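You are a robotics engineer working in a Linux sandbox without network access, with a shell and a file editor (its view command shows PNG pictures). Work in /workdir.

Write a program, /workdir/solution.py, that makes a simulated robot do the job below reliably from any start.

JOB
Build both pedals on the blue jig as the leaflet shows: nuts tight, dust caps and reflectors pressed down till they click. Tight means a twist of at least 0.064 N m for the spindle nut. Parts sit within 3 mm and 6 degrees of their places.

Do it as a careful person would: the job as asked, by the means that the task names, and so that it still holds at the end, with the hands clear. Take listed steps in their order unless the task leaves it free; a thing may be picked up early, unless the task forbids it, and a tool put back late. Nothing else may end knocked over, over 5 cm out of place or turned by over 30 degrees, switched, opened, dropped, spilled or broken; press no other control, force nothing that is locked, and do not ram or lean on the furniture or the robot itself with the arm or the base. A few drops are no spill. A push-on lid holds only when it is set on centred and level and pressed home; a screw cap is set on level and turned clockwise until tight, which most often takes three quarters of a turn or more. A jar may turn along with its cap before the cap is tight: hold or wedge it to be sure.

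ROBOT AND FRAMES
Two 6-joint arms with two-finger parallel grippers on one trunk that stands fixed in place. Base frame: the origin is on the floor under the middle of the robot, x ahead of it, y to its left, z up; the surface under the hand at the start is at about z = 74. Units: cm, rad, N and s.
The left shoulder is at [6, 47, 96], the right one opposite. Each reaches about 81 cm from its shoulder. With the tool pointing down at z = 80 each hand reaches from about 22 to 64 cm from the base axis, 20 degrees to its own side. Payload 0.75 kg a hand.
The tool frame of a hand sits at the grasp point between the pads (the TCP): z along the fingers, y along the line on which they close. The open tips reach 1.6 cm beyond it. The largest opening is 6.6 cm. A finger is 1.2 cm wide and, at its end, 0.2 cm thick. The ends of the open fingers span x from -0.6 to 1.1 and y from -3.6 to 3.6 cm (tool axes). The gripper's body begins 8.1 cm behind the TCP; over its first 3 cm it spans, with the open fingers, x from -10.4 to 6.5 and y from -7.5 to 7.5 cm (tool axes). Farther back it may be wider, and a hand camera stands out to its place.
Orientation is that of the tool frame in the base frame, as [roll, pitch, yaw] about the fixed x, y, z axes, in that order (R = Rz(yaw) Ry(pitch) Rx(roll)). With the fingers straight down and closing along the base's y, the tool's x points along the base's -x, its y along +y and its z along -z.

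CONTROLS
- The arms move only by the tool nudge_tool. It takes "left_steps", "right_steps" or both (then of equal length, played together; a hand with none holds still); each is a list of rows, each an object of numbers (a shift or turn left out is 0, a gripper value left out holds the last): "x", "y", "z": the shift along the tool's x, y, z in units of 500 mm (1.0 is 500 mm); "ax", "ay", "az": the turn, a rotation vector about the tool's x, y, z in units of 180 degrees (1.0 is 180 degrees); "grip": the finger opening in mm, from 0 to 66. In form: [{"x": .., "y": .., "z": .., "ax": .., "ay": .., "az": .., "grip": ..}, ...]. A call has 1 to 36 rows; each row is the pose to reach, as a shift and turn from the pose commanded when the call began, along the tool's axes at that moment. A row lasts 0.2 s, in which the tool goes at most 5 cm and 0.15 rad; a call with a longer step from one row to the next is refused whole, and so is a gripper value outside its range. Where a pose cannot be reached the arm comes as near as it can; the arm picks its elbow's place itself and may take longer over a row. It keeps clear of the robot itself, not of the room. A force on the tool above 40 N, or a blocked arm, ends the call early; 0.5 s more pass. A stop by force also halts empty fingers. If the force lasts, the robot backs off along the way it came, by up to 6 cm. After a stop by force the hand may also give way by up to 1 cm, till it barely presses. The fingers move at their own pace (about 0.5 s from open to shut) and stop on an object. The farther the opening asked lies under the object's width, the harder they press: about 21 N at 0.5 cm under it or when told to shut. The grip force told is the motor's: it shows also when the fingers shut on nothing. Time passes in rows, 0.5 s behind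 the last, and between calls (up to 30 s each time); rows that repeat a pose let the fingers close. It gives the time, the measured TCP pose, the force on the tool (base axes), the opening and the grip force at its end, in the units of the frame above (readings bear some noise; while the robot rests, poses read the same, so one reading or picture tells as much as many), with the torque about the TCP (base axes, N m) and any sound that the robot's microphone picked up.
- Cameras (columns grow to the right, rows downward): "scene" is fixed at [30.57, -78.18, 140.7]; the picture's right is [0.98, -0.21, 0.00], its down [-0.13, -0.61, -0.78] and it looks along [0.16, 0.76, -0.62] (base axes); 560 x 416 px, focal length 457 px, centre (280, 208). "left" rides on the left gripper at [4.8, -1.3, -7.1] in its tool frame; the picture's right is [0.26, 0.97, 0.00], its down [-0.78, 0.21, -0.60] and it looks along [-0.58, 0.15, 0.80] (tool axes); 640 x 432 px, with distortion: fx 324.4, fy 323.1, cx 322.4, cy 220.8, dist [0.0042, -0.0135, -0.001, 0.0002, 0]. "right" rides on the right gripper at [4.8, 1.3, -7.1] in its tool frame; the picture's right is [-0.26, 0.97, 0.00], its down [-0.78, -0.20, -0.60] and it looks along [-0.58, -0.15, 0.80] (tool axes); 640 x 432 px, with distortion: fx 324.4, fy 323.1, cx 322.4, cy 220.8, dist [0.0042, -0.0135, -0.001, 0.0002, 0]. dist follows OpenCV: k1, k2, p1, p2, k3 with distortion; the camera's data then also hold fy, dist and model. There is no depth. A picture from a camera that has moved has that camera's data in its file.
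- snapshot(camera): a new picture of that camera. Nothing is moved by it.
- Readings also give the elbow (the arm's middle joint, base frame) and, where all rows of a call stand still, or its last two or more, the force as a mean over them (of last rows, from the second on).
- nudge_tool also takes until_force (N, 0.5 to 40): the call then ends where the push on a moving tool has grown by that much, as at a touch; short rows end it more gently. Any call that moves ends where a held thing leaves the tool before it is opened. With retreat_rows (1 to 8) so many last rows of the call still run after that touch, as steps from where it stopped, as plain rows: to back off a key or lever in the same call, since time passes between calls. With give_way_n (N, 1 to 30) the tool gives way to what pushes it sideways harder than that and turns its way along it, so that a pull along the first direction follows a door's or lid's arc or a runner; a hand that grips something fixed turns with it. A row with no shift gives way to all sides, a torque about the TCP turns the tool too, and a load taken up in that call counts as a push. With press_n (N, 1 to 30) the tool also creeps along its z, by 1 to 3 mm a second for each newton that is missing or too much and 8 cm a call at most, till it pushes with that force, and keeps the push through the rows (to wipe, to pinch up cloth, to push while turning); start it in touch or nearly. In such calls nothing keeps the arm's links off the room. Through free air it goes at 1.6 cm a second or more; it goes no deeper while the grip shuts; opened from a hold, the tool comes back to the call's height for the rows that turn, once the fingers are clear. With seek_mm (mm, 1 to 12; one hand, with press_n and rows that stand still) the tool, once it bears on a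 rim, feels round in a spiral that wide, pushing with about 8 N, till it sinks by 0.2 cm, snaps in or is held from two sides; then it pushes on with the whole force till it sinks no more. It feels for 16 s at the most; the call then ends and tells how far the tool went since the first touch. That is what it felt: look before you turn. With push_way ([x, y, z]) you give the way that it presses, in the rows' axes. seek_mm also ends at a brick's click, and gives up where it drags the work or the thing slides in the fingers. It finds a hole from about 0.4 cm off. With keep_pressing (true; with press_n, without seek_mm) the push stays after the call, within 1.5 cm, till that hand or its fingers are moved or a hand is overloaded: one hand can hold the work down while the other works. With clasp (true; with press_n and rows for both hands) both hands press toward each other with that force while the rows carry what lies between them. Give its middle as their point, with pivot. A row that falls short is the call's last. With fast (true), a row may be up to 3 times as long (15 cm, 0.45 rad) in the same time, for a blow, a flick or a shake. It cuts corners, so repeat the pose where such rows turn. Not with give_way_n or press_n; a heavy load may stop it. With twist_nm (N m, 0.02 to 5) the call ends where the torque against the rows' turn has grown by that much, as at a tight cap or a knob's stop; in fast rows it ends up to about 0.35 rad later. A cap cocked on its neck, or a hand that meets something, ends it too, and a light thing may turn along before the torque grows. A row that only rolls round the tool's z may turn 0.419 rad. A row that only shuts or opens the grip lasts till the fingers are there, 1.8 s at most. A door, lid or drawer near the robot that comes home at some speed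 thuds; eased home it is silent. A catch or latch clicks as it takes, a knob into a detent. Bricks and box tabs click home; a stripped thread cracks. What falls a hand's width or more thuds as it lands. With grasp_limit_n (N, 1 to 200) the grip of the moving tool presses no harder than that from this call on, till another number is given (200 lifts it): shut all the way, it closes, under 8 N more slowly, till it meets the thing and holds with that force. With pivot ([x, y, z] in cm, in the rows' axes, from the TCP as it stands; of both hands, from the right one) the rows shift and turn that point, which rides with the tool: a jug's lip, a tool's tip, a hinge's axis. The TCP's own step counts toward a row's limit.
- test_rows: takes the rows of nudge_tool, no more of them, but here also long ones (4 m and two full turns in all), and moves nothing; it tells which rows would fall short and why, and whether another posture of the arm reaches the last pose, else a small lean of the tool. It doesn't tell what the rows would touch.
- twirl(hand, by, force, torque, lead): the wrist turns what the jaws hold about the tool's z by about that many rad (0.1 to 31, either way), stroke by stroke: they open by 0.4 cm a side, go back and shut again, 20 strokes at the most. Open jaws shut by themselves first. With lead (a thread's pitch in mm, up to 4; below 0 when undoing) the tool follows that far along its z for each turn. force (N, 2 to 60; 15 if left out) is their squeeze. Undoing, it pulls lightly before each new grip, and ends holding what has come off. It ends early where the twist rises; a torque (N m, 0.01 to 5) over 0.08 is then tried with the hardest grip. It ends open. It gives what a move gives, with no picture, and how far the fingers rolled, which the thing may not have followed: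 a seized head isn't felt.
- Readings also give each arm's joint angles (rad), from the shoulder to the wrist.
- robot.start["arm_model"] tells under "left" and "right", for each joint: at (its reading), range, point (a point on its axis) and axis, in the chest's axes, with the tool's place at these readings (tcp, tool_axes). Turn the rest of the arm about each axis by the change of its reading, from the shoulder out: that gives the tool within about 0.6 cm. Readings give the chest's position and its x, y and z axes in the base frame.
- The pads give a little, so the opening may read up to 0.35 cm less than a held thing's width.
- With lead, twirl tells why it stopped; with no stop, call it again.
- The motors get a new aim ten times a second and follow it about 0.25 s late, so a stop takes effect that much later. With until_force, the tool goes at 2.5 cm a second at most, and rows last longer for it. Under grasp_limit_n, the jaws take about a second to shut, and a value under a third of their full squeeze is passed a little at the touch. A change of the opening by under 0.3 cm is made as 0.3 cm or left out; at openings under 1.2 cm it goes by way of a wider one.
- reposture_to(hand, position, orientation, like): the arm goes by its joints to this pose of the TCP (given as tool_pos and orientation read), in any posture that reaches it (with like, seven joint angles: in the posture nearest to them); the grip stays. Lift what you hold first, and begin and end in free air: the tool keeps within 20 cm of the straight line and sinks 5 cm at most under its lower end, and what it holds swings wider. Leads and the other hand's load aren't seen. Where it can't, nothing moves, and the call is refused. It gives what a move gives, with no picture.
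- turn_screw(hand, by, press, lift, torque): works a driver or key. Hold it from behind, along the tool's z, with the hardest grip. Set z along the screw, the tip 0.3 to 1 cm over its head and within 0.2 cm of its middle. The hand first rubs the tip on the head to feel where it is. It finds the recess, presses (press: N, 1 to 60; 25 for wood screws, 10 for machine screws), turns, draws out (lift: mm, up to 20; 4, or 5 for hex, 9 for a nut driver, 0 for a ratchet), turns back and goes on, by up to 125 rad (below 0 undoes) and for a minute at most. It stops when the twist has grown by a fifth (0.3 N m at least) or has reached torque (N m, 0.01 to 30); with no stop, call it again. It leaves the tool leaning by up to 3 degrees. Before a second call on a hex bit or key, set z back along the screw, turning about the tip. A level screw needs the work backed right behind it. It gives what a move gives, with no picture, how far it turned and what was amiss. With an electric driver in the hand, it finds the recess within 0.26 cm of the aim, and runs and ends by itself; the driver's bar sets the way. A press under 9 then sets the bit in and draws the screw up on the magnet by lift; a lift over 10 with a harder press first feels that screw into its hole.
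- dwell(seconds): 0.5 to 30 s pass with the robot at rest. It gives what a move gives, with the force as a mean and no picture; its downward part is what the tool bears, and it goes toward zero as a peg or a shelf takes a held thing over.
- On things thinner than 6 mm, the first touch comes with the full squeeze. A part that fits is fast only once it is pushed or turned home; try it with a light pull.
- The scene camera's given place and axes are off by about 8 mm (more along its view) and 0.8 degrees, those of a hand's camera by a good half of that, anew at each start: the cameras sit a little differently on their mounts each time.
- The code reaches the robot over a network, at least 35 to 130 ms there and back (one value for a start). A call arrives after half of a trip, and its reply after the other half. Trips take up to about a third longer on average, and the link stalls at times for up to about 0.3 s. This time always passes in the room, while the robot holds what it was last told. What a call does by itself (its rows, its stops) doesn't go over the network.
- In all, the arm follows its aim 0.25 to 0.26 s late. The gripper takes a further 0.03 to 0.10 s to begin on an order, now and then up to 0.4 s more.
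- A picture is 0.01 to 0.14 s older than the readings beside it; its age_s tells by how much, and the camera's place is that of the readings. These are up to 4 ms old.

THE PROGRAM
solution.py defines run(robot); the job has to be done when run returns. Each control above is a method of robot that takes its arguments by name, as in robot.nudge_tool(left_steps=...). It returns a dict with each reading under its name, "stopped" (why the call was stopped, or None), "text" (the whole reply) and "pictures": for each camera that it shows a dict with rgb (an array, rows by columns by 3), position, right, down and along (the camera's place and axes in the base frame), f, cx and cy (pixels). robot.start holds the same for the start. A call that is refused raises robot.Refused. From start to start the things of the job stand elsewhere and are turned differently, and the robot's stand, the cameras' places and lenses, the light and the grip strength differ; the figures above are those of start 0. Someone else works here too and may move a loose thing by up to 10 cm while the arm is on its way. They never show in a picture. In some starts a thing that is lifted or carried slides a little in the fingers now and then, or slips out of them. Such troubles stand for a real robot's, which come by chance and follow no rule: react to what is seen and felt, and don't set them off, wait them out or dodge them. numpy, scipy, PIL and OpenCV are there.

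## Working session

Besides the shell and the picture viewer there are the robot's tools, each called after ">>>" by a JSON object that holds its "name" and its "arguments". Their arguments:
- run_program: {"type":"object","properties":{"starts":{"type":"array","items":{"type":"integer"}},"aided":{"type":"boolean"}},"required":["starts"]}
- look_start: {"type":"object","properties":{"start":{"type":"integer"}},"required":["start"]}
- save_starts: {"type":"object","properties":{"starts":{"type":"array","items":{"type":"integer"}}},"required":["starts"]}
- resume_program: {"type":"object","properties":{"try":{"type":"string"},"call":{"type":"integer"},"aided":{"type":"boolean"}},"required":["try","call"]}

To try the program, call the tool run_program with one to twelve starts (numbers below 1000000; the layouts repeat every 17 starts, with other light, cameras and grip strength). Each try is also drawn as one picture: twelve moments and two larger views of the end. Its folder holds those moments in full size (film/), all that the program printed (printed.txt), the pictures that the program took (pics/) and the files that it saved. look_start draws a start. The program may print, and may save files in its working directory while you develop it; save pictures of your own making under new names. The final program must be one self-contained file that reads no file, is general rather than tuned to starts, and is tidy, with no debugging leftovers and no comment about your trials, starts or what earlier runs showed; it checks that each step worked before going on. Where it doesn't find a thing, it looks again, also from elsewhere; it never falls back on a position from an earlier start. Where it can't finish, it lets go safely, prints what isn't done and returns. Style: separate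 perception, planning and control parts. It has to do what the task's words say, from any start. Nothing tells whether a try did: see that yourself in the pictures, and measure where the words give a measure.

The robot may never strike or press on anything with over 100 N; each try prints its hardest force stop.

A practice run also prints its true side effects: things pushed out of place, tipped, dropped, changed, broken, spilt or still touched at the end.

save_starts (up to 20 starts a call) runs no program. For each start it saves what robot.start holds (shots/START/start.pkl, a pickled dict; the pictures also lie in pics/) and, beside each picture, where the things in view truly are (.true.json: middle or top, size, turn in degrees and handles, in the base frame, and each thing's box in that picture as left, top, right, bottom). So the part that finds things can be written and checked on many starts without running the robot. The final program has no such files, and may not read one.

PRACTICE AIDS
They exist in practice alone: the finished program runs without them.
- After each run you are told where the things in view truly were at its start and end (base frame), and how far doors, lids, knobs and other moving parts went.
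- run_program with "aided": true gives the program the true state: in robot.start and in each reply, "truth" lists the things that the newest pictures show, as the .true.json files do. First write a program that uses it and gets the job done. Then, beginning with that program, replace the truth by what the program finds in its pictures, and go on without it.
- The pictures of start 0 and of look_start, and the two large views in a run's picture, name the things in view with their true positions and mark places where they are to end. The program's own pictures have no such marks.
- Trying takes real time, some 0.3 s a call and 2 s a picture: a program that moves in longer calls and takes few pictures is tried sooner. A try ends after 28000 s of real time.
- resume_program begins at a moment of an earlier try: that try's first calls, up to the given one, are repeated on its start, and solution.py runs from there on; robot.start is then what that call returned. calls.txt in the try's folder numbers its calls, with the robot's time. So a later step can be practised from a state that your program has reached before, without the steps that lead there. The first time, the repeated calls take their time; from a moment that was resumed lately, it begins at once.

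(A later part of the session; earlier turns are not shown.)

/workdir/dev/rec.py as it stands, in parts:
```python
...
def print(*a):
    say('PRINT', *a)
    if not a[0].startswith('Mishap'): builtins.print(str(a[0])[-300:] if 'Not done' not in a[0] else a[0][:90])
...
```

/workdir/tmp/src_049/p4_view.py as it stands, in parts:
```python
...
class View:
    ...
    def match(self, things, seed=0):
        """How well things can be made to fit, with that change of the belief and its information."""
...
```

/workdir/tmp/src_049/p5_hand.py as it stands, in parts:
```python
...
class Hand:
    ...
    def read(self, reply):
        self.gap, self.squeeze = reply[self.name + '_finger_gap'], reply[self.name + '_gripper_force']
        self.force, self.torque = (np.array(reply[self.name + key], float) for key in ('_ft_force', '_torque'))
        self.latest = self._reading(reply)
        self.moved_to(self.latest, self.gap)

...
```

View /workdir/tmp/a.png

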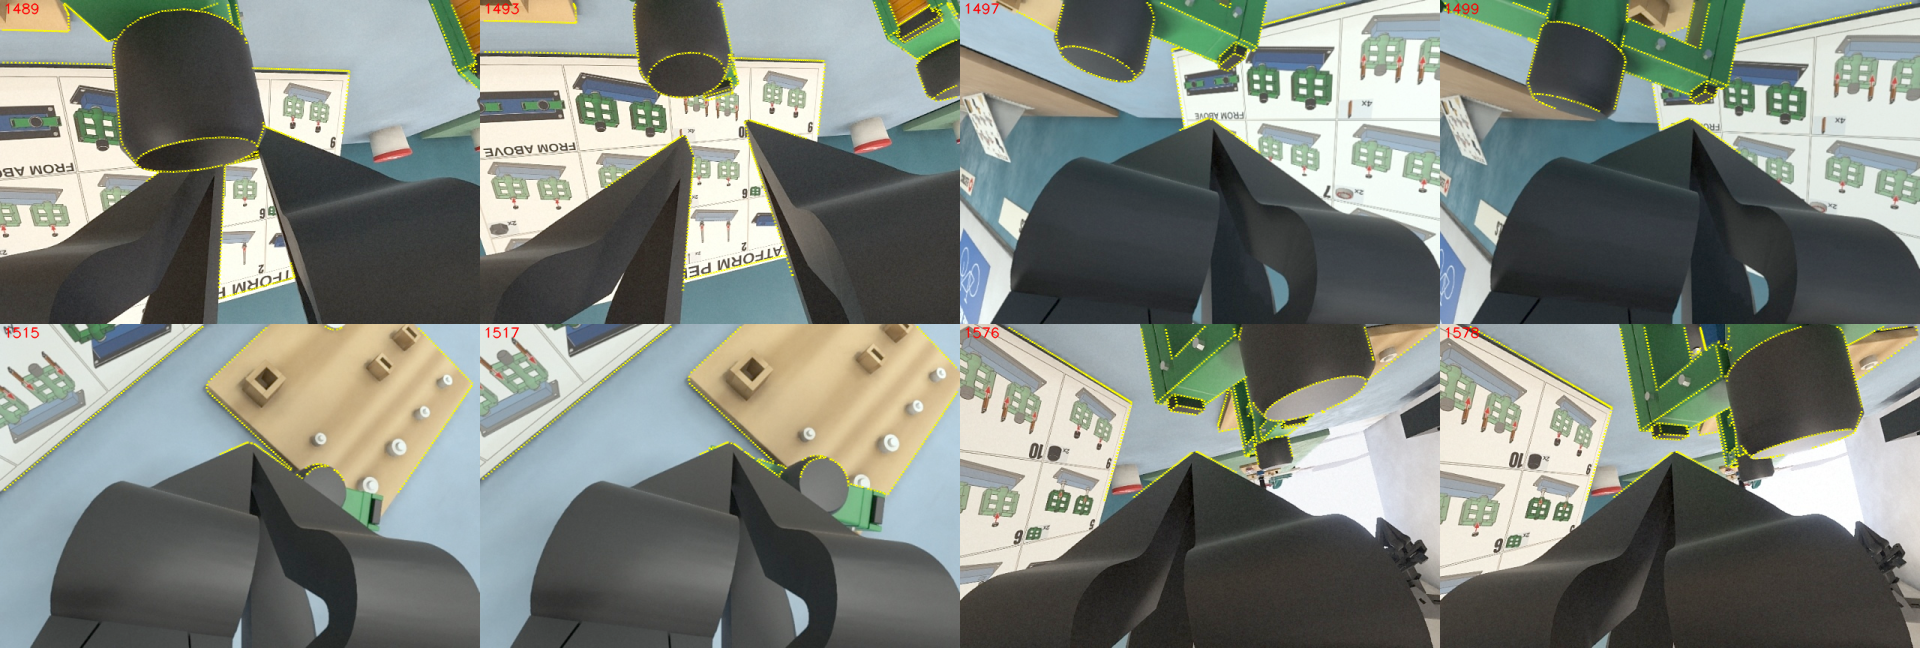

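```bash
cd /workdir; cat > dev/rf.py <<'EOF'
import sys, glob, re
for run in sorted(sum((glob.glob(f'/workdir/runs/{a}_start*') for a in sys.argv[1:]), [])):
    try: L = open(run + '/log.txt').read().splitlines()
    except OSError: continue
    on = False; plan = ''; cur = None; out = []
    for l in L:
        m = re.match(r'#(\d+) (.*)', l)
        if not m: continue
        t = m[2]
        if t.startswith('== BUILD'): on = 'refl' in t; cur = None
        if not on: continue
        if t.startswith('plan'): plan = re.sub(r' +', ' ', t)
        if t.startswith('INSERT'):
            g = re.match(r'plan (\S+) (\w)\w+ \w+ pt \[(.*?)\].*-> az (\S+) lean (\S+) at \[ ?(\S+) (\S+)', plan)
            cur = [m[1], 'edge' if '5.6' in g[3] else 'face', g[2], 'c' + g[1], 'az' + g[4], 'l' + g[5], f'({g[6]},{g[7]})']; out.append(cur)
        if cur is None: continue
        if t.startswith(' sunk'): cur.append(t.split()[2][:3])
        if t.startswith('PRESS'): cur.append('P' + t[6])
        if t.startswith('MISHAP'): cur.append('!')
        if t.startswith('heard'): cur.append('*')
    for c in out: print(run[-3:], ' '.join(c)[:120])
EOF
python dev/rf.py 044 049 | sort -k3,3 -s
```

```text
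129 1330 edge l c3.7 az-4 l51 (49.5,3.5) 8.2 8.2 8.1 8.2 8.2 8.2 8.2 8.1 8.1 8.0 8.1 8.1 8.0 8.0 8.0 8.0 8.0 8.1 !
130 1191 edge l c3.5 az-49 l39 (56.4,9.8) 8.3 8.1 8.1 3.5 Pl *
142 1454 edge r c3.6 az19 l46 (57.3,-4.5) 3.5 Pr !
142 1612 edge r c3.5 az17 l36 (49.2,-7.2) 5.3 3.5 Pr *
143 1349 edge r c3.7 az44 l37 (50.7,-8.9) 8.4 3.9 Pr *
143 1395 edge r c3.7 az42 l43 (56.9,-3.) 8.2 3.5 Pl Pl !
144 1902 edge r c3.6 az34 l35 (56.6,-13.2) 8.2 8.2 3.3 Pr *
147 1519 edge r c4.7 az55 l44 (56.4,2.3) 8.3 3.5 Pl *
147 1573 edge r c3.5 az54 l37 (51.6,-4.9) 8.4 3.6 Pl *
148 1433 edge r c3.7 az42 l39 (50.2,-9.2) 3.7 Pr *
148 1487 edge r c3.7 az43 l45 (56.8,-3.1) 3.5 Pl *
149 1231 edge l c4.3 az-83 l42 (54.6,3.5) 8.2 3.5 3.5 3.4 3.4 Pl *
151 1165 edge l c3.6 az-16 l42 (57.9,6.7) 8.2 8.1 8.2 3.4 Pl *
152 1416 edge r c3.7 az31 l37 (50.,-8.2) 4.1 Pr *
152 1464 edge r c3.8 az31 l46 (57.1,-3.5) 8.0 8.0 3.4 Pl !
123 1108 face l c1.1 az-77 l41 (58.3,9.1) 3.5 Pl *
123 1154 face l c1.1 az-75 l29 (49.9,7.3) 8.1 8.0 3.4 Pl *
123 1207 face r c2.0 az85 l54 (58.5,-6.4) 7.9 3.4 Pr *
123 1255 face r c0.4 az95 l41 (49.8,-6.2) 8.2 8.0 3.4 Pr *
124 1287 face l c1.1 az-8 l30 (54.7,11.9) 8.3 8.3 3.4 Pl *
124 1343 face l c0.8 az-6 l40 (54.,3.3) 3.5 Pl *
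124 1389 face r c2.7 az87 l48 (58.8,-6.9) 3.5 Pr *
124 1432 face r c0.8 az81 l33 (50.1,-6.1) * !
124 1467 face r c1.0 az53 l47 (50.6,-4.) 8.1 3.2 Pr *
126 1265 face l c3.6 az1 l35 (53.7,3.2) 3.4 Pl *
126 1315 face l c0.4 az3 l37 (53.5,11.7) 3.4 Pl *
126 1359 face r c0.3 az2 l40 (53.9,-10.4) 3.5 Pr *
126 1402 face r c1.7 az3 l46 (53.1,-1.8) 3.6 Pr *
127 1395 face l c1.2 az-63 l47 (57.1,0.3) 8.1 8.1 8.1 3.4 Pl
127 1455 face l c0.8 az-64 l41 (49.7,-4.) 3.5 Pl *
127 1497 face r c0.3 az-14 l41 (54.1,-11.4) 3.4 Pr *
127 1541 face r c2.1 az-7 l23 (52.4,-19.9) 8.2 3.4 Pr *
128 1122 face l c0.6 az1 l40 (53.3,12.3) 8.0 3.5 Pl *
128 1169 face l c0.7 az-2 l41 (53.,3.8) 7.6 7.8 7.8 7.9 8.1 8.1 8.1 8.2 8.2 7.9 6.9 7.0 5.9 5.8 5.8 5.8 5.7 5.8 !
128 1235 face l c0.4 az-14 l44 (52.9,3.9) 8.2 3.4 Pl *
128 1282 face r c0.3 az-7 l42 (52.9,-9.8) 8.2 3.5 Pr *
128 1334 face r c1.5 az-4 l48 (53.4,-1.2) 8.0 8.1 8.0 3.5 Pr *
129 1246 face l c1.2 az-24 l41 (52.6,-1.) * !
130 1258 face l c0.7 az38 l34 (51.,15.8) 8.3 3.3 Pl *
130 1308 face r c0.6 az41 l42 (56.5,-4.2) 8.2 3.5 Pr *
130 1365 face r c0.6 az45 l42 (50.3,1.7) 3.5 Pr *
131 1222 face l c1.0 az-10 l35 (53.1,3.3) * !
142 1334 face l c2.2 az-40 l24 (56.5,11.1) 3.4 Pl *
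142 1392 face l c0.8 az-34 l33 (50.8,4.5) 8.0 8.0 3.5 Pl *
143 1242 face l c1.3 az-29 l30 (51.6,4.4) 8.2 3.5 Pl *
143 1298 face l c0.6 az-26 l35 (55.9,11.8) 3.5 Pl *
144 1704 face l c1.6 az-97 l43 (49.,-1.2) 8.1 3.4 Pr *
144 1772 face l c1.4 az-56 l41 (56.7,0.6) 8.1 8.1 8.2 6.7 3.4 Pl *
144 1847 face r c0.5 az-56 l40 (49.6,-17.7) 8.2 3.5 Pr *
145 1174 face l c0.6 az-5 l41 (52.8,3.4) 3.5 Pl *
145 1222 face l c0.2 az-0 l42 (53.5,11.9) 3.5 Pl *
145 1274 face r c0.3 az-6 l40 (53.1,-10.1) 8.2 7.9 3.4 Pr *
145 1332 face r c0.9 az3 l42 (52.9,-1.6) 8.0 8.1 8.1 8.0 7.8 8.0 8.1 8.0 6.5 6.5 6.4 6.4 6.4 6.4 6.3 5.2 5.3 5.0 !
145 1409 face r c0.9 az30 l47 (51.6,-2.1) 3.5 Pr *
147 1425 face l c1.3 az-33 l29 (56.2,16.3) 3.5 Pl *
147 1473 face l c0.6 az-41 l36 (51.3,9.3) 3.3 Pl *
148 1326 face l c1.3 az-36 l29 (56.2,11.3) 3.5 Pl *
148 1376 face l c1.3 az-41 l29 (51.1,4.3) 8.1 3.5 Pl *
149 1307 face l c0.8 az-16 l32 (54.7,11.7) 8.2 8.3 8.3 8.3 8.3 8.4 8.3 8.3 8.4 8.5 8.4 8.4 8.3 8.4 3.3 Pl *
149 1411 face r c0.8 az56 l35 (57.1,-8.8) 3.3 Pr *
149 1459 face r c1.2 az56 l29 (50.1,-3.9) 8.2 7.9 3.4 Pr *
150 1275 face l c2.7 az-106 l35 (50.,4.9) 8.3 8.0 7.7 8.5 8.3 8.3 8.1 8.1 8.2 8.2 8.3 8.4 8.4 8.5 8.7 8.4 8.6 8.6 !
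150 1380 face l c1.0 az-74 l46 (57.9,5.2) 3.5 Pl *
150 1425 face r c0.6 az61 l35 (57.8,-12.4) 3.5 Pr *
150 1479 face r c0.5 az62 l35 (50.2,-8.4) 8.3 3.3 Pr *
151 1223 face l c1.3 az-113 l40 (50.,9.1) 3.3 Pl *
151 1271 face r c0.7 az38 l34 (56.6,-9.3) 3.4 Pr *
151 1318 face r c1.6 az36 l28 (51.2,-2.5) 3.4 Pr *
152 1316 face l c2.3 az-15 l23 (54.8,12.1) 3.5 Pl *
152 1365 face l c2.0 az-15 l29 (52.3,3.9) 3.5 Pl *
153 1129 face l c2.4 az7 l23 (53.,12.2) 3.4 Pl *
153 1180 face l c1.2 az5 l41 (53.5,3.6) 3.5 Pl *
153 1234 face r c0.6 az-25 l42 (51.4,-9.2) 8.3 8.3 8.3 8.3 8.4 8.4 8.4 8.4 8.4 8.4 8.4 8.3 8.4 8.3 8.3 8.3 8.4 8.3 !
153 1294 face r c0.4 az13 l38 (54.2,-9.7) 8.3 8.4 8.3 8.3 8.3 8.3 8.3 8.3 8.3 8.3 8.3 8.2 8.2 8.3 8.3 8.3 8.3 8.3 !
153 1354 face r c0.5 az30 l39 (55.3,-9.4) 8.3 8.3 8.3 8.3 8.2 8.3 8.2 8.3 8.2 8.3 8.2 8.3 8.3 8.2 8.2 8.2 8.2 8.2 !
153 1417 face r c0.6 az35 l39 (55.6,-9.1) 8.2 8.1 8.2 8.2 8.2 8.2 8.1 8.1 8.1 8.1 8.1 8.1 8.1 8.1 8.0 8.1 8.1 8.0 !
153 1478 face r c0.6 az44 l40 (56.,-8.4) 8.0 8.0 8.0 7.9 8.1 8.0 8.0 8.0 8.0 8.0 8.1 8.0 8.0 8.0 7.9 7.9 8.0 8.1 !
153 1543 face r c0.7 az62 l39 (56.8,-7.4) 8.0 8.0 8.0 8.0 8.1 8.0 8.0 8.0 7.9 7.9 7.9 8.0 8.0 8.0 8.0 8.0 8.0 8.0 ! !
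153 1671 face r c1.6 az54 l29 (49.1,-3.1) 3.5 3.3 3.2 3.1 3.0 3.0 3.1 2.9 3.0 2.9 2.8 2.8 2.8 2.8 2.8 2.7 2.7 2.8 !
153 1735 face r c2.9 az54 l27 (49.,-3.5) 3.3 3.3 3.3 3.2 3.2 3.1 3.0 3.2 3.3 3.3 3.2 3.1 !
```

```bash
cd /workdir; sed -n '/^#1218/,/^#1256/p' runs/049_start153/log.txt | cut -c1-150 | sed 's/  */ /g; s/array(//g' | grep -v settled | head -n 64; python dev/vs.py 049_start153 4 1.5 1234:160,0,320,260 1240 1243 1249 1261 1300 1360 1550
```

```text
#1218 == BUILD the right pedal's reflector t=1718 cpu=325
#1218 plan 1.9 right final pt [0. 0. 5.7] skew 0 way 0 az 3 lean 42 at [ 55.7 -28.3 82.2] -> az -28 lean 42 at [51.3 -9.2 88.4]
#1219 INSPECT right
#1221 look right tray 0.94/398
#1221 track reflector 0.86/55 reflector free [ 56.1 -28.3 78.5] tilt 0 yaw 93
#1221 plan 1.9 right final pt [0. 0. 5.7] skew 0 way 0 az 3 lean 42 at [ 55.6 -28.3 82.2] -> az -28 lean 42 at [51.3 -9.2 88.4]
#1221 PICK right
#1223 look right tray 0.91/442
#1223 track reflector 0.88/100 reflector free [ 56.1 -28.3 78.5] tilt 0 yaw 92
#1225 look right tray 0.95/375
#1225 track reflector 0.73/118 reflector free [ 56.1 -28.3 78.5] tilt 0 yaw 92
#1230 look right tray 0.94/316
#1230 track reflector 0.83/132 reflector free [ 56.1 -28.3 78.5] tilt 0 yaw 91
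#1232 grip 0 gap 0.38 N 32.7 Fz 1.5 tz 0.04
#1234 track reflector 0.86/144 ([ 4.25, -0.11, 5.32]), [-100.32, -104.6 , 37.53]))
#1234 look right tray 0.85/486
#1234 plan 0.6 right final pt [0. 0. 5.7] skew 0 way 0 az 5 lean 42 at [ 55.6 -28.2 84.7] -> az -25 lean 42 at [51.4 -9.2 88.4]
#1234 INSERT right
#1236 track reflector 0.78/86 ([ 4.13, -0.11, 5.4 ]), [-101.36, -105.57, 36.5 ]))
#1236 track body 0.00/0 body built [53.7 -5.6 82.2] tilt 0 yaw -118
#1236 track body 0.00/0 body built [53.7 -5.6 82.2] tilt 0 yaw -163
#1236 look right tray 0.93/225
#1238 track reflector 0.82/95 ([ 4.02, -0.1 , 5.46]), [-102.41, -106.33, 35.52]))
#1238 look right jig 0.86/24 tray 0.92/240
#1240 track reflector 0.83/90 ([ 3.99, -0.11, 5.48]), [-102.74, -106.54, 35.19]))
#1240 track body 0.74/16 body built [53.7 -5.6 82.2] tilt 0 yaw -118
#1240 look right jig 0.89/41 tray 0.94/243
#1240 feel [-0.26 1.66] h 8.80 up -0.02 F [-4. -3.9 0. ]
#1241 sunk to 8.39 F [1.4 2.5 9.2]
#1242 track reflector 0.75/87 ([ 3.98, -0.13, 5.48]), [-102.92, -106.43, 34.95]))
#1242 track body 0.85/32 body built [53.6 -5.7 82.2] tilt 1 yaw -113
#1242 look right jig 0.74/48 tray 0.95/248
#1242 feel [-0.03 2.64] h 8.39 up -0.01 F [1.4 2.5 9.2]
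#1244 sunk to 8.35 F [0.4 0.6 7.6]
#1245 track reflector 0.81/90 ([ 3.98, -0.14, 5.47]), [-102.93, -106.35, 34.82]))
#1245 track body 0.71/21 body built [53.8 -5.6 82.2] tilt 1 yaw -110
#1245 look right jig 0.81/53 tray 0.93/253
#1245 feel [-0.78 2.54] h 8.38 up 0.02 F [0.4 0.6 7.6]
#1247 sunk to 8.37 F [-0.2 0.4 5.2]
#1248 track reflector 0.80/93 ([ 3.97, -0.14, 5.47]), [-103.01, -106.48, 34.62]))
#1248 track body 0.71/18 body built [53.7 -5.5 82.1] tilt 1 yaw -110
#1248 look right jig 0.78/47 tray 0.94/257
#1248 feel [0.47 0.29] h 8.34 up 0.01 F [-0.2 0.4 5.2]
#1250 sunk to 8.35 F [-0.2 1. 10.6]
#1251 track reflector 0.79/87 ([ 4. , -0.18, 5.44]), [-102.86, -106.08, 34.48]))
#1251 track body 0.72/23 body built [53.8 -5.5 82.2] tilt 1 yaw -108
#1251 look right jig 0.82/50 tray 0.94/260
#1251 feel [-0.26 -0.01] h 8.35 up 0.01 F [-0.2 1. 10.6]
#1253 sunk to 8.42 F [0.2 1.6 7.6]
#1254 track reflector 0.80/95 ([ 3.97, -0.16, 5.45]), [-103.01, -106.36, 34.4 ]))
#1254 track body 0.73/28 body built [53.9 -5.5 82.2] tilt 2 yaw -106
#1254 look right jig 0.76/47 tray 0.94/261
#1254 feel [-1.62 0.47] h 8.38 up 0.00 F [0.2 1.6 7.6]
#1256 sunk to 8.42 F [0.1 0. 4.9]
```

View /workdir/tmp/a.png

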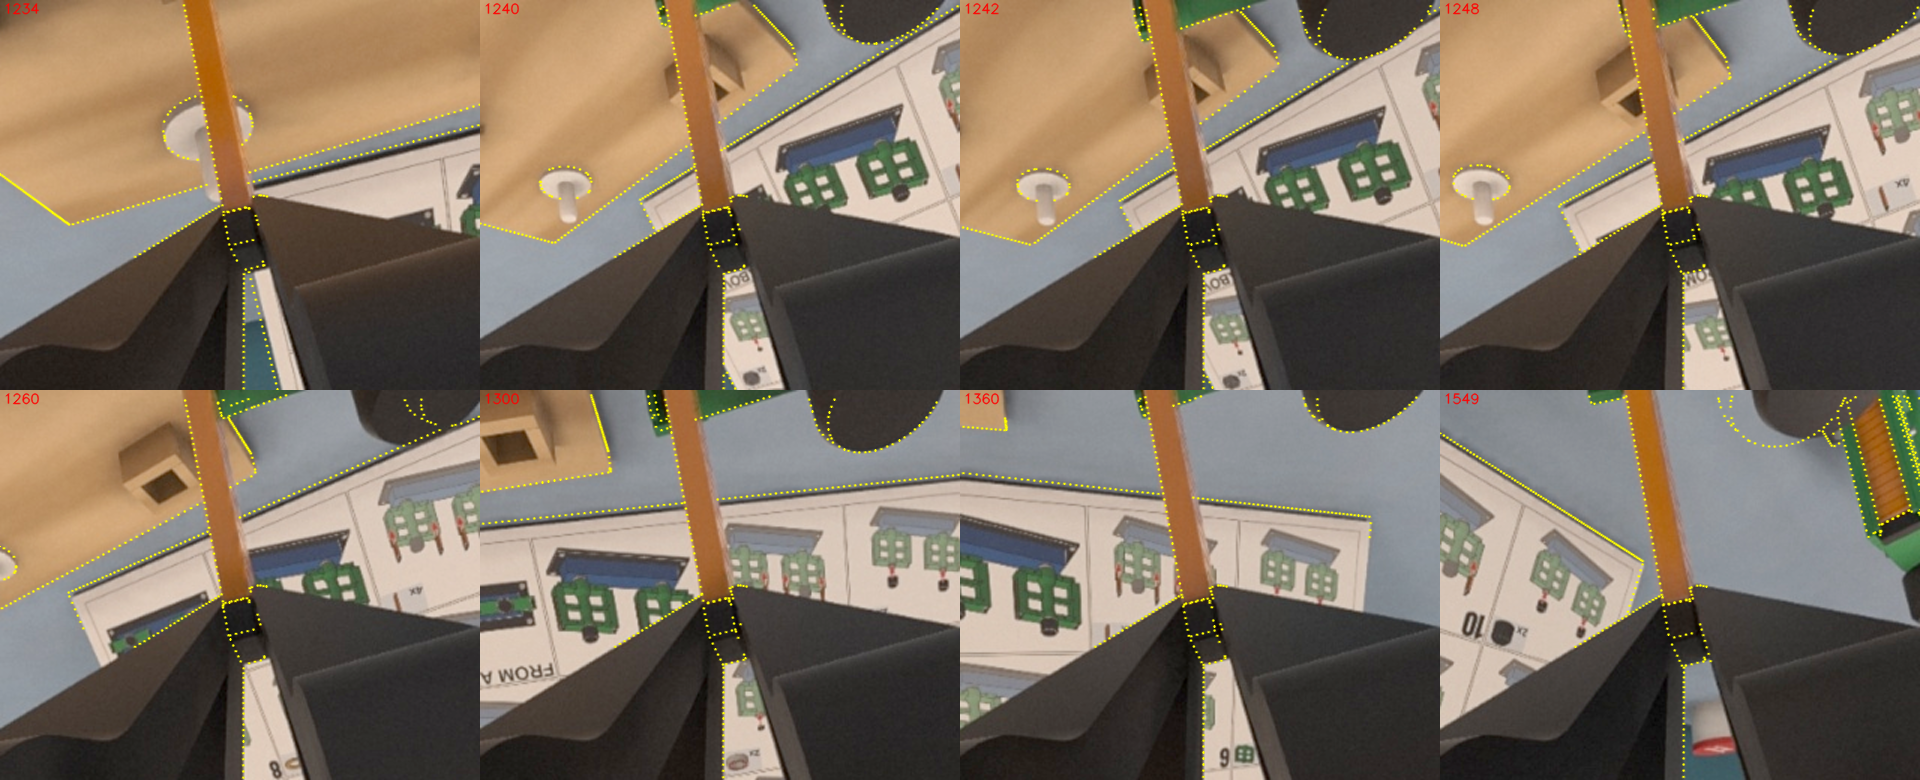

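```bash
cd /workdir; grep -n "def body_shape" -A 26 src/p2_things.py; grep -n "reflector" src/p2_things.py src/p1_shape.py src/p6_scene.py src/p4_view.py; grep -n "CHANNEL_X\|FRAME_TOP" src/p2_things.py | head -4;  sed -n '/^#1454/,/^#1490/p' runs/049_start142/log.txt | cut -c1-150 | sed 's/  */ /g; s/array(//g' | head -n 44; python dev/vs.py 049_start142 4 0.75 1454 1456 1458 1460 1470 1472 1475 1477
```

```text
54:def body_shape():
55-    """The pedal body, with its barrel along z and its channels at the ends of x.
56-    The barrel is a little short, so that the bearing in its bore shows."""
57-    solids = [cylinder(1.28, (0, 1.55), 'green'), cylinder((1.28, 0.91), (1.55, 2.6), 'green'),
58-              cylinder(0.91, (2.6, 6.4), 'green'), cylinder((0.91, 1.03), (6.4, 7.25), 'green'),
59-              cylinder(1.03, (7.25, 8.7), 'green'), cylinder(0.87, (8.3, 8.703), 'bore')]
60-    for end in (-1, 1):
61-        for x, y, z in (((1.03, 4), 0.99, (7.48, FRAME_TOP)), ((1.03, 4), 0.99, (0.69, 1.47)),
62-                        ((0.9, 3.5), 0.28, (4.11, 4.87)), ((3.45, 4), 0.99, (1.47, 7.48)),
63-                        ((4, 4.75), 0.75, (1.45, 2)), ((4, 4.75), (0.75, 0.99), (1.45, FRAME_TOP)),
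64-                        ((4, 4.75), (-0.75, -0.99), (1.45, FRAME_TOP)), ((4.6, 4.75), (0.56, 0.75), (2, FRAME_TOP)),
65-                        ((4.6, 4.75), (-0.56, -0.75), (2, FRAME_TOP))):
66-            solids.append(box(end * np.array(x), y, z, 'green'))
67-    return Shape(solids)
68-
69-
70-def finger_shape(side):
71-    """One finger in the tool's axes, with the gap shut; its wedge gives edges and its root only hides."""
72-    wedge = [(x, y, FINGER_TIP) for x in (-0.17, 0.82) for y in (0, 0.18)]
73-    wedge += [(-1.79, 0.44, -3), (-1.79, 2.18, -3), (1.32, 0.44, -3), (1.74, 2.18, -3)]
74-    root = [(-1.6, 0.42, -2.4), (1.6, 0.42, -2.4), (-1.6, 2.0, -2.4), (1.7, 2.1, -2.4), (2.6, 0.5, -3.2),
75-            (2.7, 2.9, -3.2), (0, 3.4, -4), (2.7, 0.8, -8), (2.7, 3.6, -8), (-3.4, 0.8, -8), (-3.4, 3.6, -8)]
76-    return Shape([(np.array(points) * [1, side, 1], 'finger') for points in (wedge, root)], outlined=1)
77-
78-
79-def spindle_shape():
80-    """The spindle, foot down. Its shoulder is round, with a flat toward each end of x."""
src/p2_things.py:22:               'reflector 1': (7.2, 3.1, 0), 'reflector 2': (7.2, 8.9, 0)}
src/p2_things.py:97:    'reflector': Shape([box(0.21, 0.64, (0, 5.6), 'orange'), box(0.22, 0.66, (5.6, REFLECTOR_LENGTH), 'black')]),
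src/p2_things.py:101:PERIODS = {'spindle': 180, 'nut': 60, 'reflector': 180, 'body': 180}
src/p2_things.py:105:RESTS = {kind: [UPRIGHT] for kind in SHAPES} | {'spindle': [ry(93.7 * DEG), UPRIGHT], 'reflector': [LYING],
src/p2_things.py:107:LANDINGS = {kind: [LYING] for kind in SHAPES} | {'spindle': [], 'reflector': [LYING_TURNED], 'cap': [],
src/p6_scene.py:6:TELLTALE = {'body': 'green', 'cap': 'black', 'seal': 'black', 'reflector': 'orange'}
src/p6_scene.py:7:HEADED = ('spindle', 'body', 'cap', 'reflector')
src/p6_scene.py:324:                yaw = {'nut': 30, 'reflector': 90}.get(part.name, 0) * DEG
10:FRAME_TOP = 8.31
11:CHANNEL_X = 4.3
61:        for x, y, z in (((1.03, 4), 0.99, (7.48, FRAME_TOP)), ((1.03, 4), 0.99, (0.69, 1.47)),
63:                        ((4, 4.75), 0.75, (1.45, 2)), ((4, 4.75), (0.75, 0.99), (1.45, FRAME_TOP)),
#1454 track reflector 0.92/201 ([4.52, 0.01, 5.09]), [ -0.84, -134.17, 0.48]))
#1454 look right jig 0.72/109 tray 0.85/31 tray 0.97/370
#1454 plan 3.6 right final pt [0. 0. 5.6] skew 0 way 0 az 109 lean 44 at [ 48.1 -31.9 84.7] -> az 19 lean 46 at [57.3 -4.5 88.4]
#1454 INSERT right
#1456 track reflector 0.89/204 ([4.52, 0.01, 5.08]), [ -1.07, -134.13, 0.6 ]))
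#1456 track body 0.00/0 body built [53.8 -5.8 82.2] tilt 0 yaw 19
#1456 track body 0.00/0 body built [53.8 -5.8 82.2] tilt 0 yaw -71
#1456 look right
#1458 track reflector 0.89/202 ([4.52, 0.01, 5.07]), [ -0.92, -134.15, 0.56]))
#1458 look right
#1460 track reflector 0.87/201 ([4.51, 0.01, 5.07]), [ -0.91, -134.34, 0.56]))
#1460 track body 0.00/0 body built [53.8 -5.8 82.2] tilt 0 yaw 19
#1460 track body 0.00/0 body built [53.8 -5.8 82.2] tilt 0 yaw -71
#1460 look right
#1460 feel [-0.62 -2.55] h 8.63 up 0.00 F [0.3 0. 1.3]
#1466 sunk to 3.51 F [0.4 0.3 2.3]
#1467 track reflector 0.00/0 ([4.51, 0.01, 5.07]), [ -0.91, -134.34, 0.55]))
#1467 track body 0.21/44 body built [53.8 -5.8 82.2] tilt 0 yaw 19
#1467 track body 0.00/0 body built [53.8 -5.8 82.2] tilt 0 yaw -1
#1467 look right jig 0.32/296
#1467 feel [ 0.88 -0.85] h 3.47 up 0.00 F [0.4 0.3 2.3]
#1469 grip 2.3 gap 2.29 N 0.0 Fz 0.8 tz -0.09
#1471 track body 0.62/6 body built [53.8 -5.8 82.2] tilt 0 yaw 18
#1471 look right jig 0.74/137
#1473 track body 0.60/13 body built [53.8 -5.8 82.2] tilt 0 yaw 19
#1473 look right jig 0.77/157
#1473 PRESS right
#1475 grip 0 gap 0.0 N 26.2 Fz -0.1 tz -0.02
#1476 track body 0.80/194 body built [53.7 -5.9 82.2] tilt 0 yaw 18
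#1476 look right jig 0.66/483 tray 0.94/88
#1478 track body 0.75/423 body built [53.7 -5.9 82.2] tilt 0 yaw 18
#1478 look right jig 0.61/275 tray 0.91/40
#1482 settled [0.94 0.35 1.47] F [-0.4 0.6 1.8]
#1483 settled [-0.84 -0.44 0.54] F [-4.6 -2.4 2.8]
#1484 settled [-0.38 -0.23 1.04] F [-2.4 -1.2 1.9]
#1485 settled [-0.31 -0.1 1.35] F [-4. -3.3 3.7]
#1486 settled [0.86 0.52 1.36] F [-1.9 -0.8 2.4]
#1487 settled [1.44 1.13 1.61] F [3.8 0.5 4.8]
#1488 push 16.0 True [ 0.8 -1.32 -2.65] F [-2.4 -1.9 6.2] gap 0.0
#1489 MISHAP the fingertips slid off the reflector
#1489 PRINT Mishap: the fingertips slid off the reflector.
#1489 == BUILD the right pedal's reflector t=2271 cpu=595
#1490 PRESS left
```

View /workdir/tmp/a.png

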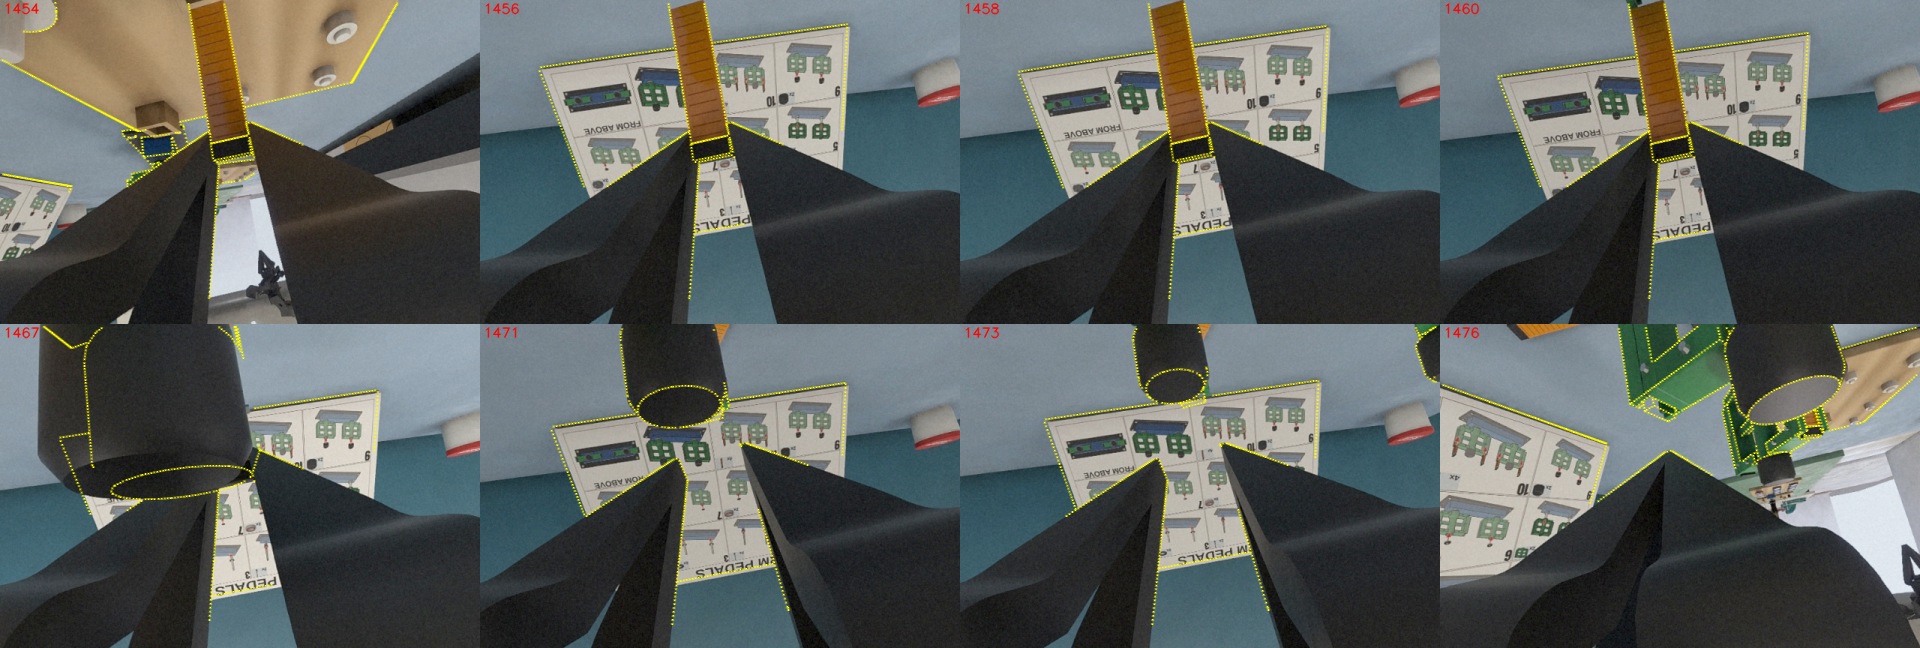

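```bash
cd /workdir; python dev/vs.py 049_start145 5 1.2 1338:160,0,320,240 1344 1362 1380 1400 149/1313 1316 1330 1345 1358 150/1277 1281 1287 1293 1330; grep -n "def confirms" -B1 -A16 src/p6_scene.py; grep -n "def presence" -A18 src/p*.py | cut -d- -f3- ; grep -n "def follow_spin" -A22 src/p6_scene.py; grep -n "def track" -A32 src/p4_view.py
```

```text
395-    @staticmethod
396:    def confirms(view, part):
397-        """Whether a view shows a part where it is thought to be, by its edges and its colours.
398-        The collar under a seal has the same edges and mirrors dark things, so a seal has to show more clearly."""
399-        return view.fit([part]) * view.presence(part) > (0.6 if part.name == 'seal' else 0.22)
400-
401-    def follow_spin(self, view, body):
402-        """Fits a body that may have turned on its spindle. If it has turned far, the green in the view tells how far."""
403-        def overlap(by):
404-            covered = (view.silhouette(body.shape.solids, body.pose @ pose(axes=rz(by))) > 0) & clear
405-            return 2 * np.sum(covered & view.coloured('green')) - np.sum(covered)
406-
407-        if view.track(body, SPINS, body.pose, 0.55) < 0.55:
408-            before, clear = body.local, view.free.copy()
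409-            for other in self.things:
410-                if other.name == 'body' and other is not body:
411-                    clear &= view.silhouette(other.shape.solids, other.pose) == 0
412-            body.local = before @ pose(axes=rz(max(np.arange(-90, 90, 5) * DEG, key=overlap)))
src/p4_view.py:265:    def presence(self, thing):
        """The share of a thing's pixels whose colour is more like its own than like that of what lies behind it.
        It is about a half where the colours don't tell."""
        pixels, weights = self._inner_pixels(thing, thing.pose), np.array([0.2, 1, 1])
        front, behind = (self.cast(pixels[:, ::-1].astype(float), self.belief.zero(), without)[4] for without in (None, thing))
        seen, telling = self.features[(*pixels.T,)], np.square(NOMINAL[front] - NOMINAL[behind]) @ weights > 0.2 ** 2
        nearer = np.square(seen - NOMINAL[front]) @ weights < np.square(seen - NOMINAL[behind]) @ weights
        return (np.sum(nearer & telling) + 8) / (np.sum(telling) + 16)


401:    def follow_spin(self, view, body):
402-        """Fits a body that may have turned on its spindle. If it has turned far, the green in the view tells how far."""
403-        def overlap(by):
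404-            covered = (view.silhouette(body.shape.solids, body.pose @ pose(axes=rz(by))) > 0) & clear
405-            return 2 * np.sum(covered & view.coloured('green')) - np.sum(covered)
406-
407-        if view.track(body, SPINS, body.pose, 0.55) < 0.55:
408-            before, clear = body.local, view.free.copy()
409-            for other in self.things:
410-                if other.name == 'body' and other is not body:
411-                    clear &= view.silhouette(other.shape.solids, other.pose) == 0
412-            body.local = before @ pose(axes=rz(max(np.arange(-90, 90, 5) * DEG, key=overlap)))
413-            if view.track(body, SPINS[1:], body.pose, 0.55) < 0.55:
414-                body.local = before
415-
416-    def check_loose(self, view, skip):
417-        """Gives up the places of loose parts that should show in a view and don't: they have been moved."""
418-        for part in self.parts:
419-            if part.state == 'free' and part.parent is None and part is not skip and part.name in TELLTALE:
420-                if view.fit([part]) < 0.3 and view.count > 45:
421-                    part.lose()
232:    def track(self, thing, doubts, about=None, least=0.45):
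233-        """Fits a thing that may have moved, allowing for the least of some doubts that gives a good fit."""
234-        before, best = self.belief.cov, (-np.inf,)
235-        for k, doubt in enumerate(doubts):
236-            self.belief.cov = before.copy()
237-            thing.loosen(doubt, about)
238-            support, delta, information = self.match([thing])
239-            if support - 0.05 * k > best[0]:
240-                best = support - 0.05 * k, support, delta, information, self.belief.cov
241-            if support > 0.72:
242-                break
243-        _, support, delta, information, cov = best
244-        self.belief.cov = cov if support >= least else before
245-        if support >= least:
246-            self.belief.commit(delta, information)
247-        return support
248-
249-    def _inner_pixels(self, thing, place):
250-        pixels = np.argwhere(cv2.erode(self.silhouette(thing.shape.solids, place), np.ones((3, 3), np.uint8)))
251-        return pixels[::len(pixels) // 600 + 1]
252-
253-    def likeness(self, thing, delta):
254-        """How well the light and shade within a thing agree with its model, lit from above."""
255-        place = self.camera.pose @ inverse(self.camera.placed(delta)[0]) @ thing.placed(delta)[0]
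256-        pixels = self._inner_pixels(thing, place)
257-        _, owner, solid, face, colour = self.cast(pixels[:, ::-1].astype(float), delta)
258-        own = owner == self.things.index(thing)
259-        if own.sum() < 20:
260-            return 0.0
261-        upward = np.array([thing.shape.planes[s][f, :3] for s, f in zip(solid[own], face[own])]) @ place[2, :3]
262-        errors = self.features[(*pixels[own].T, 0)] - NOMINAL[colour[own], 0] - 0.17 * upward
263-        return math.exp(-np.mean(np.abs(errors - np.median(errors))) / 0.07)
264-
```

View /workdir/tmp/a.png

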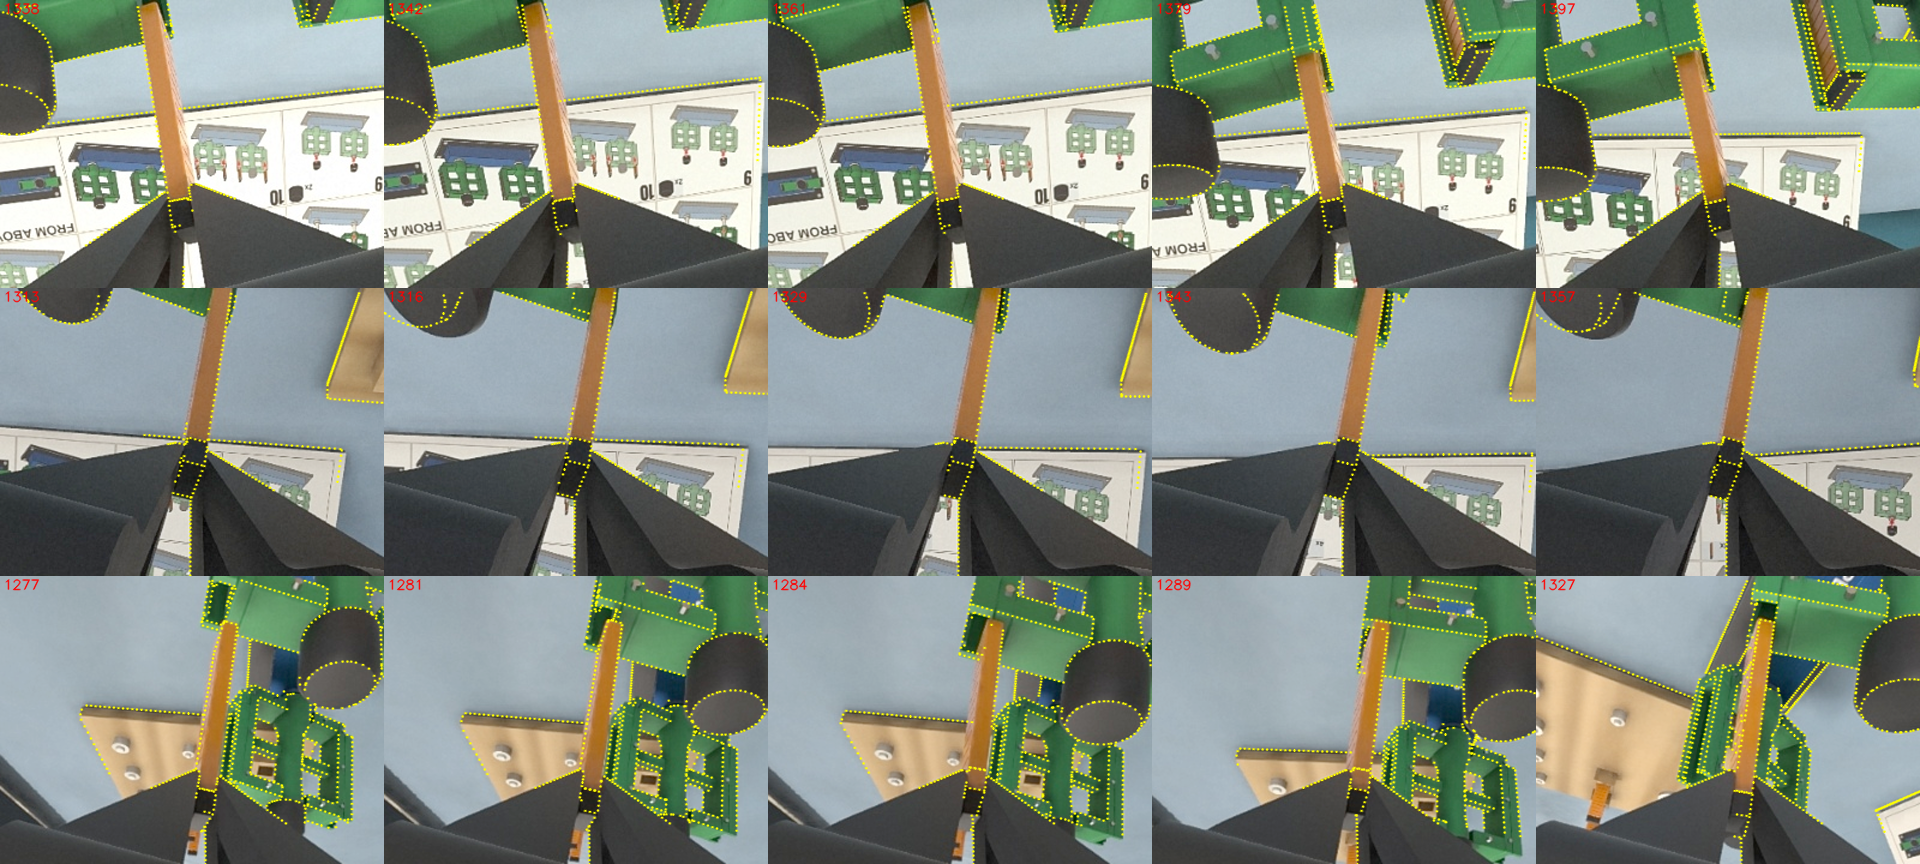

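```bash
cd /workdir; sed -n '/^#86[0-9] plan/,/^#1030/p' runs/049_start146/log.txt | cut -c1-130 | sed 's/  */ /g; s/array(//g' | grep -v "settled\|track body\|look\|twist\|grip 2.3" | head -n 60; sed -n '/^#1096/,$p' runs/049_start146/log.txt | cut -c1-130 | sed 's/  */ /g; s/array(//g' | grep -v "settled\|track body\|look\|twist\|grip 2.3" | head -n 40
```

```text
#1096 spot False nut lost [58. -5.5 75. ] tilt 18 yaw 100 [(1092, 'nut 0.28/48'), (1094, 'nut 0.13/36'), (1096, 'nut 0.14/44')]
#1096 MISHAP the nut was not found
#1096 PRINT Mishap: the nut was not found.
#1096 == BUILD the left pedal's nut t=1759 cpu=314
#1105 washer [-0.02 0.02]
#1105 SCREW left
#1115 grip 0 gap 0.0 N 7.1 Fz 0.4 tz -0.01
#1115 stroke lost from 48 n 39
#1123 grip 0 gap 0.0 N 0.1 Fz 2.0 tz 0.0
#1123 stroke lost from 48 n 39
#1131 grip 0 gap 0.0 N 0.1 Fz 1.6 tz -0.03
#1131 stroke lost from 48 n 39
#1133 MISHAP the nut has come off
#1134 PRINT Mishap: the nut has come off.
#1134 == BUILD the left pedal's nut t=1833 cpu=326
#1143 washer [-0.02 0.06]
#1143 SCREW left
#1150 grip 0 gap 0.0 N 9.1 Fz -0.6 tz -0.03
#1150 stroke lost from 48 n 39
#1156 grip 0 gap 0.0 N 2.7 Fz -1.6 tz 0.01
#1156 stroke lost from 48 n 39
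#1163 grip 0 gap 0.0 N 11.6 Fz -0.7 tz 0.01
#1163 stroke lost from 48 n 39
#1165 MISHAP the nut has come off
#1166 PRINT Mishap: the nut has come off.
#1166 END t=1900 cpu=337
#1167 PRINT Not done: the left pedal's nut, the right pedal's nut, the left pedal's cap, the right pedal's cap, the left pedal's r
```

```bash
cd /workdir; sed -n '745,892p' runs/049_start146/log.txt | cut -c1-110 | sed 's/  */ /g; s/array(//g' | grep -v "track body\|look\|twist 0\|twist -0\|grip 2.3\|settled" | head -n 62; python dev/vs.py 049_start146 6 1.6 875:220,80,200,180 878 884 888 893 897 975 985 995 1014 1105 1132
```

```text
#863 grip 0 gap 1.38 N 18.6 Fz 0.9 tz -0.02
#864 stroke free from 48 n 29
#869 grip 0 gap 1.41 N 17.5 Fz 0.2 tz 0.0
#870 stroke free from 48 n 30
#878 grip 0 gap 1.89 N 18.6 Fz -0.1 tz 0.06
#879 STOP stopped in row 3 (left hand): the held thing left the tool; the commanded pose is now the measured o
#880 MISHAP the left arm was stopped
#882 PRINT Mishap: the left arm was stopped.
#882 == BUILD the left pedal's nut t=1329 cpu=232
#884 washer [-0.02 0.02]
#884 SCREW left
#894 grip 0 gap 1.25 N 17.5 Fz 2.8 tz -0.02
#895 stroke free from 48 n 31
#902 grip 0 gap 1.34 N 18.8 Fz 0.9 tz -0.02
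#903 stroke free from 48 n 32
#910 grip 0 gap 1.22 N 17.2 Fz 0.4 tz -0.03
#911 stroke free from 48 n 33
#918 grip 0 gap 1.38 N 18.3 Fz 0.6 tz -0.04
#919 stroke free from 48 n 34
#925 grip 0 gap 1.41 N 18.3 Fz 0.6 tz 0.02
#926 stroke free from 48 n 35
#933 grip 0 gap 1.38 N 18.4 Fz 1.5 tz 0.03
#937 stroke free from 12 n 36
#944 grip 0 gap 1.31 N 18.4 Fz 2.4 tz 0.04
#948 stroke free from 12 n 37
#955 grip 0 gap 1.31 N 19.1 Fz 2.8 tz 0.01
#959 stroke free from 12 n 38
#967 grip 0 gap 1.22 N 18.4 Fz 3.6 tz -0.04
#971 stroke free from 12 n 39
#978 grip 0 gap 1.18 N 19.1 Fz 3.1 tz 0.05
#987 STOP stopped in row 1 (left hand): the held thing left the tool; the commanded pose is now the measured o
#988 stroke lost from 12 n 39
#997 grip 0 gap 0.0 N 11.2 Fz 4.2 tz -0.01
#997 stroke lost from 12 n 39
#1005 grip 0 gap 0.0 N 7.9 Fz 1.3 tz 0.04
#1005 stroke lost from 12 n 39
#1013 grip 0 gap 0.0 N 25.2 Fz 4.6 tz -0.07
#1013 stroke lost from 12 n 39
#1015 MISHAP the nut has come off
#1016 PRINT Mishap: the nut has come off.
#1016 == BUILD the left pedal's nut t=1504 cpu=252
#1021 FIND nut lost [54.2 2.7 87.1] tilt 0 yaw 12
#1030 leads [[58.5, -7.2, 74.6]), [55.9, 13.4, 74.5])]
#1030 MISHAP neither hand gets there
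```

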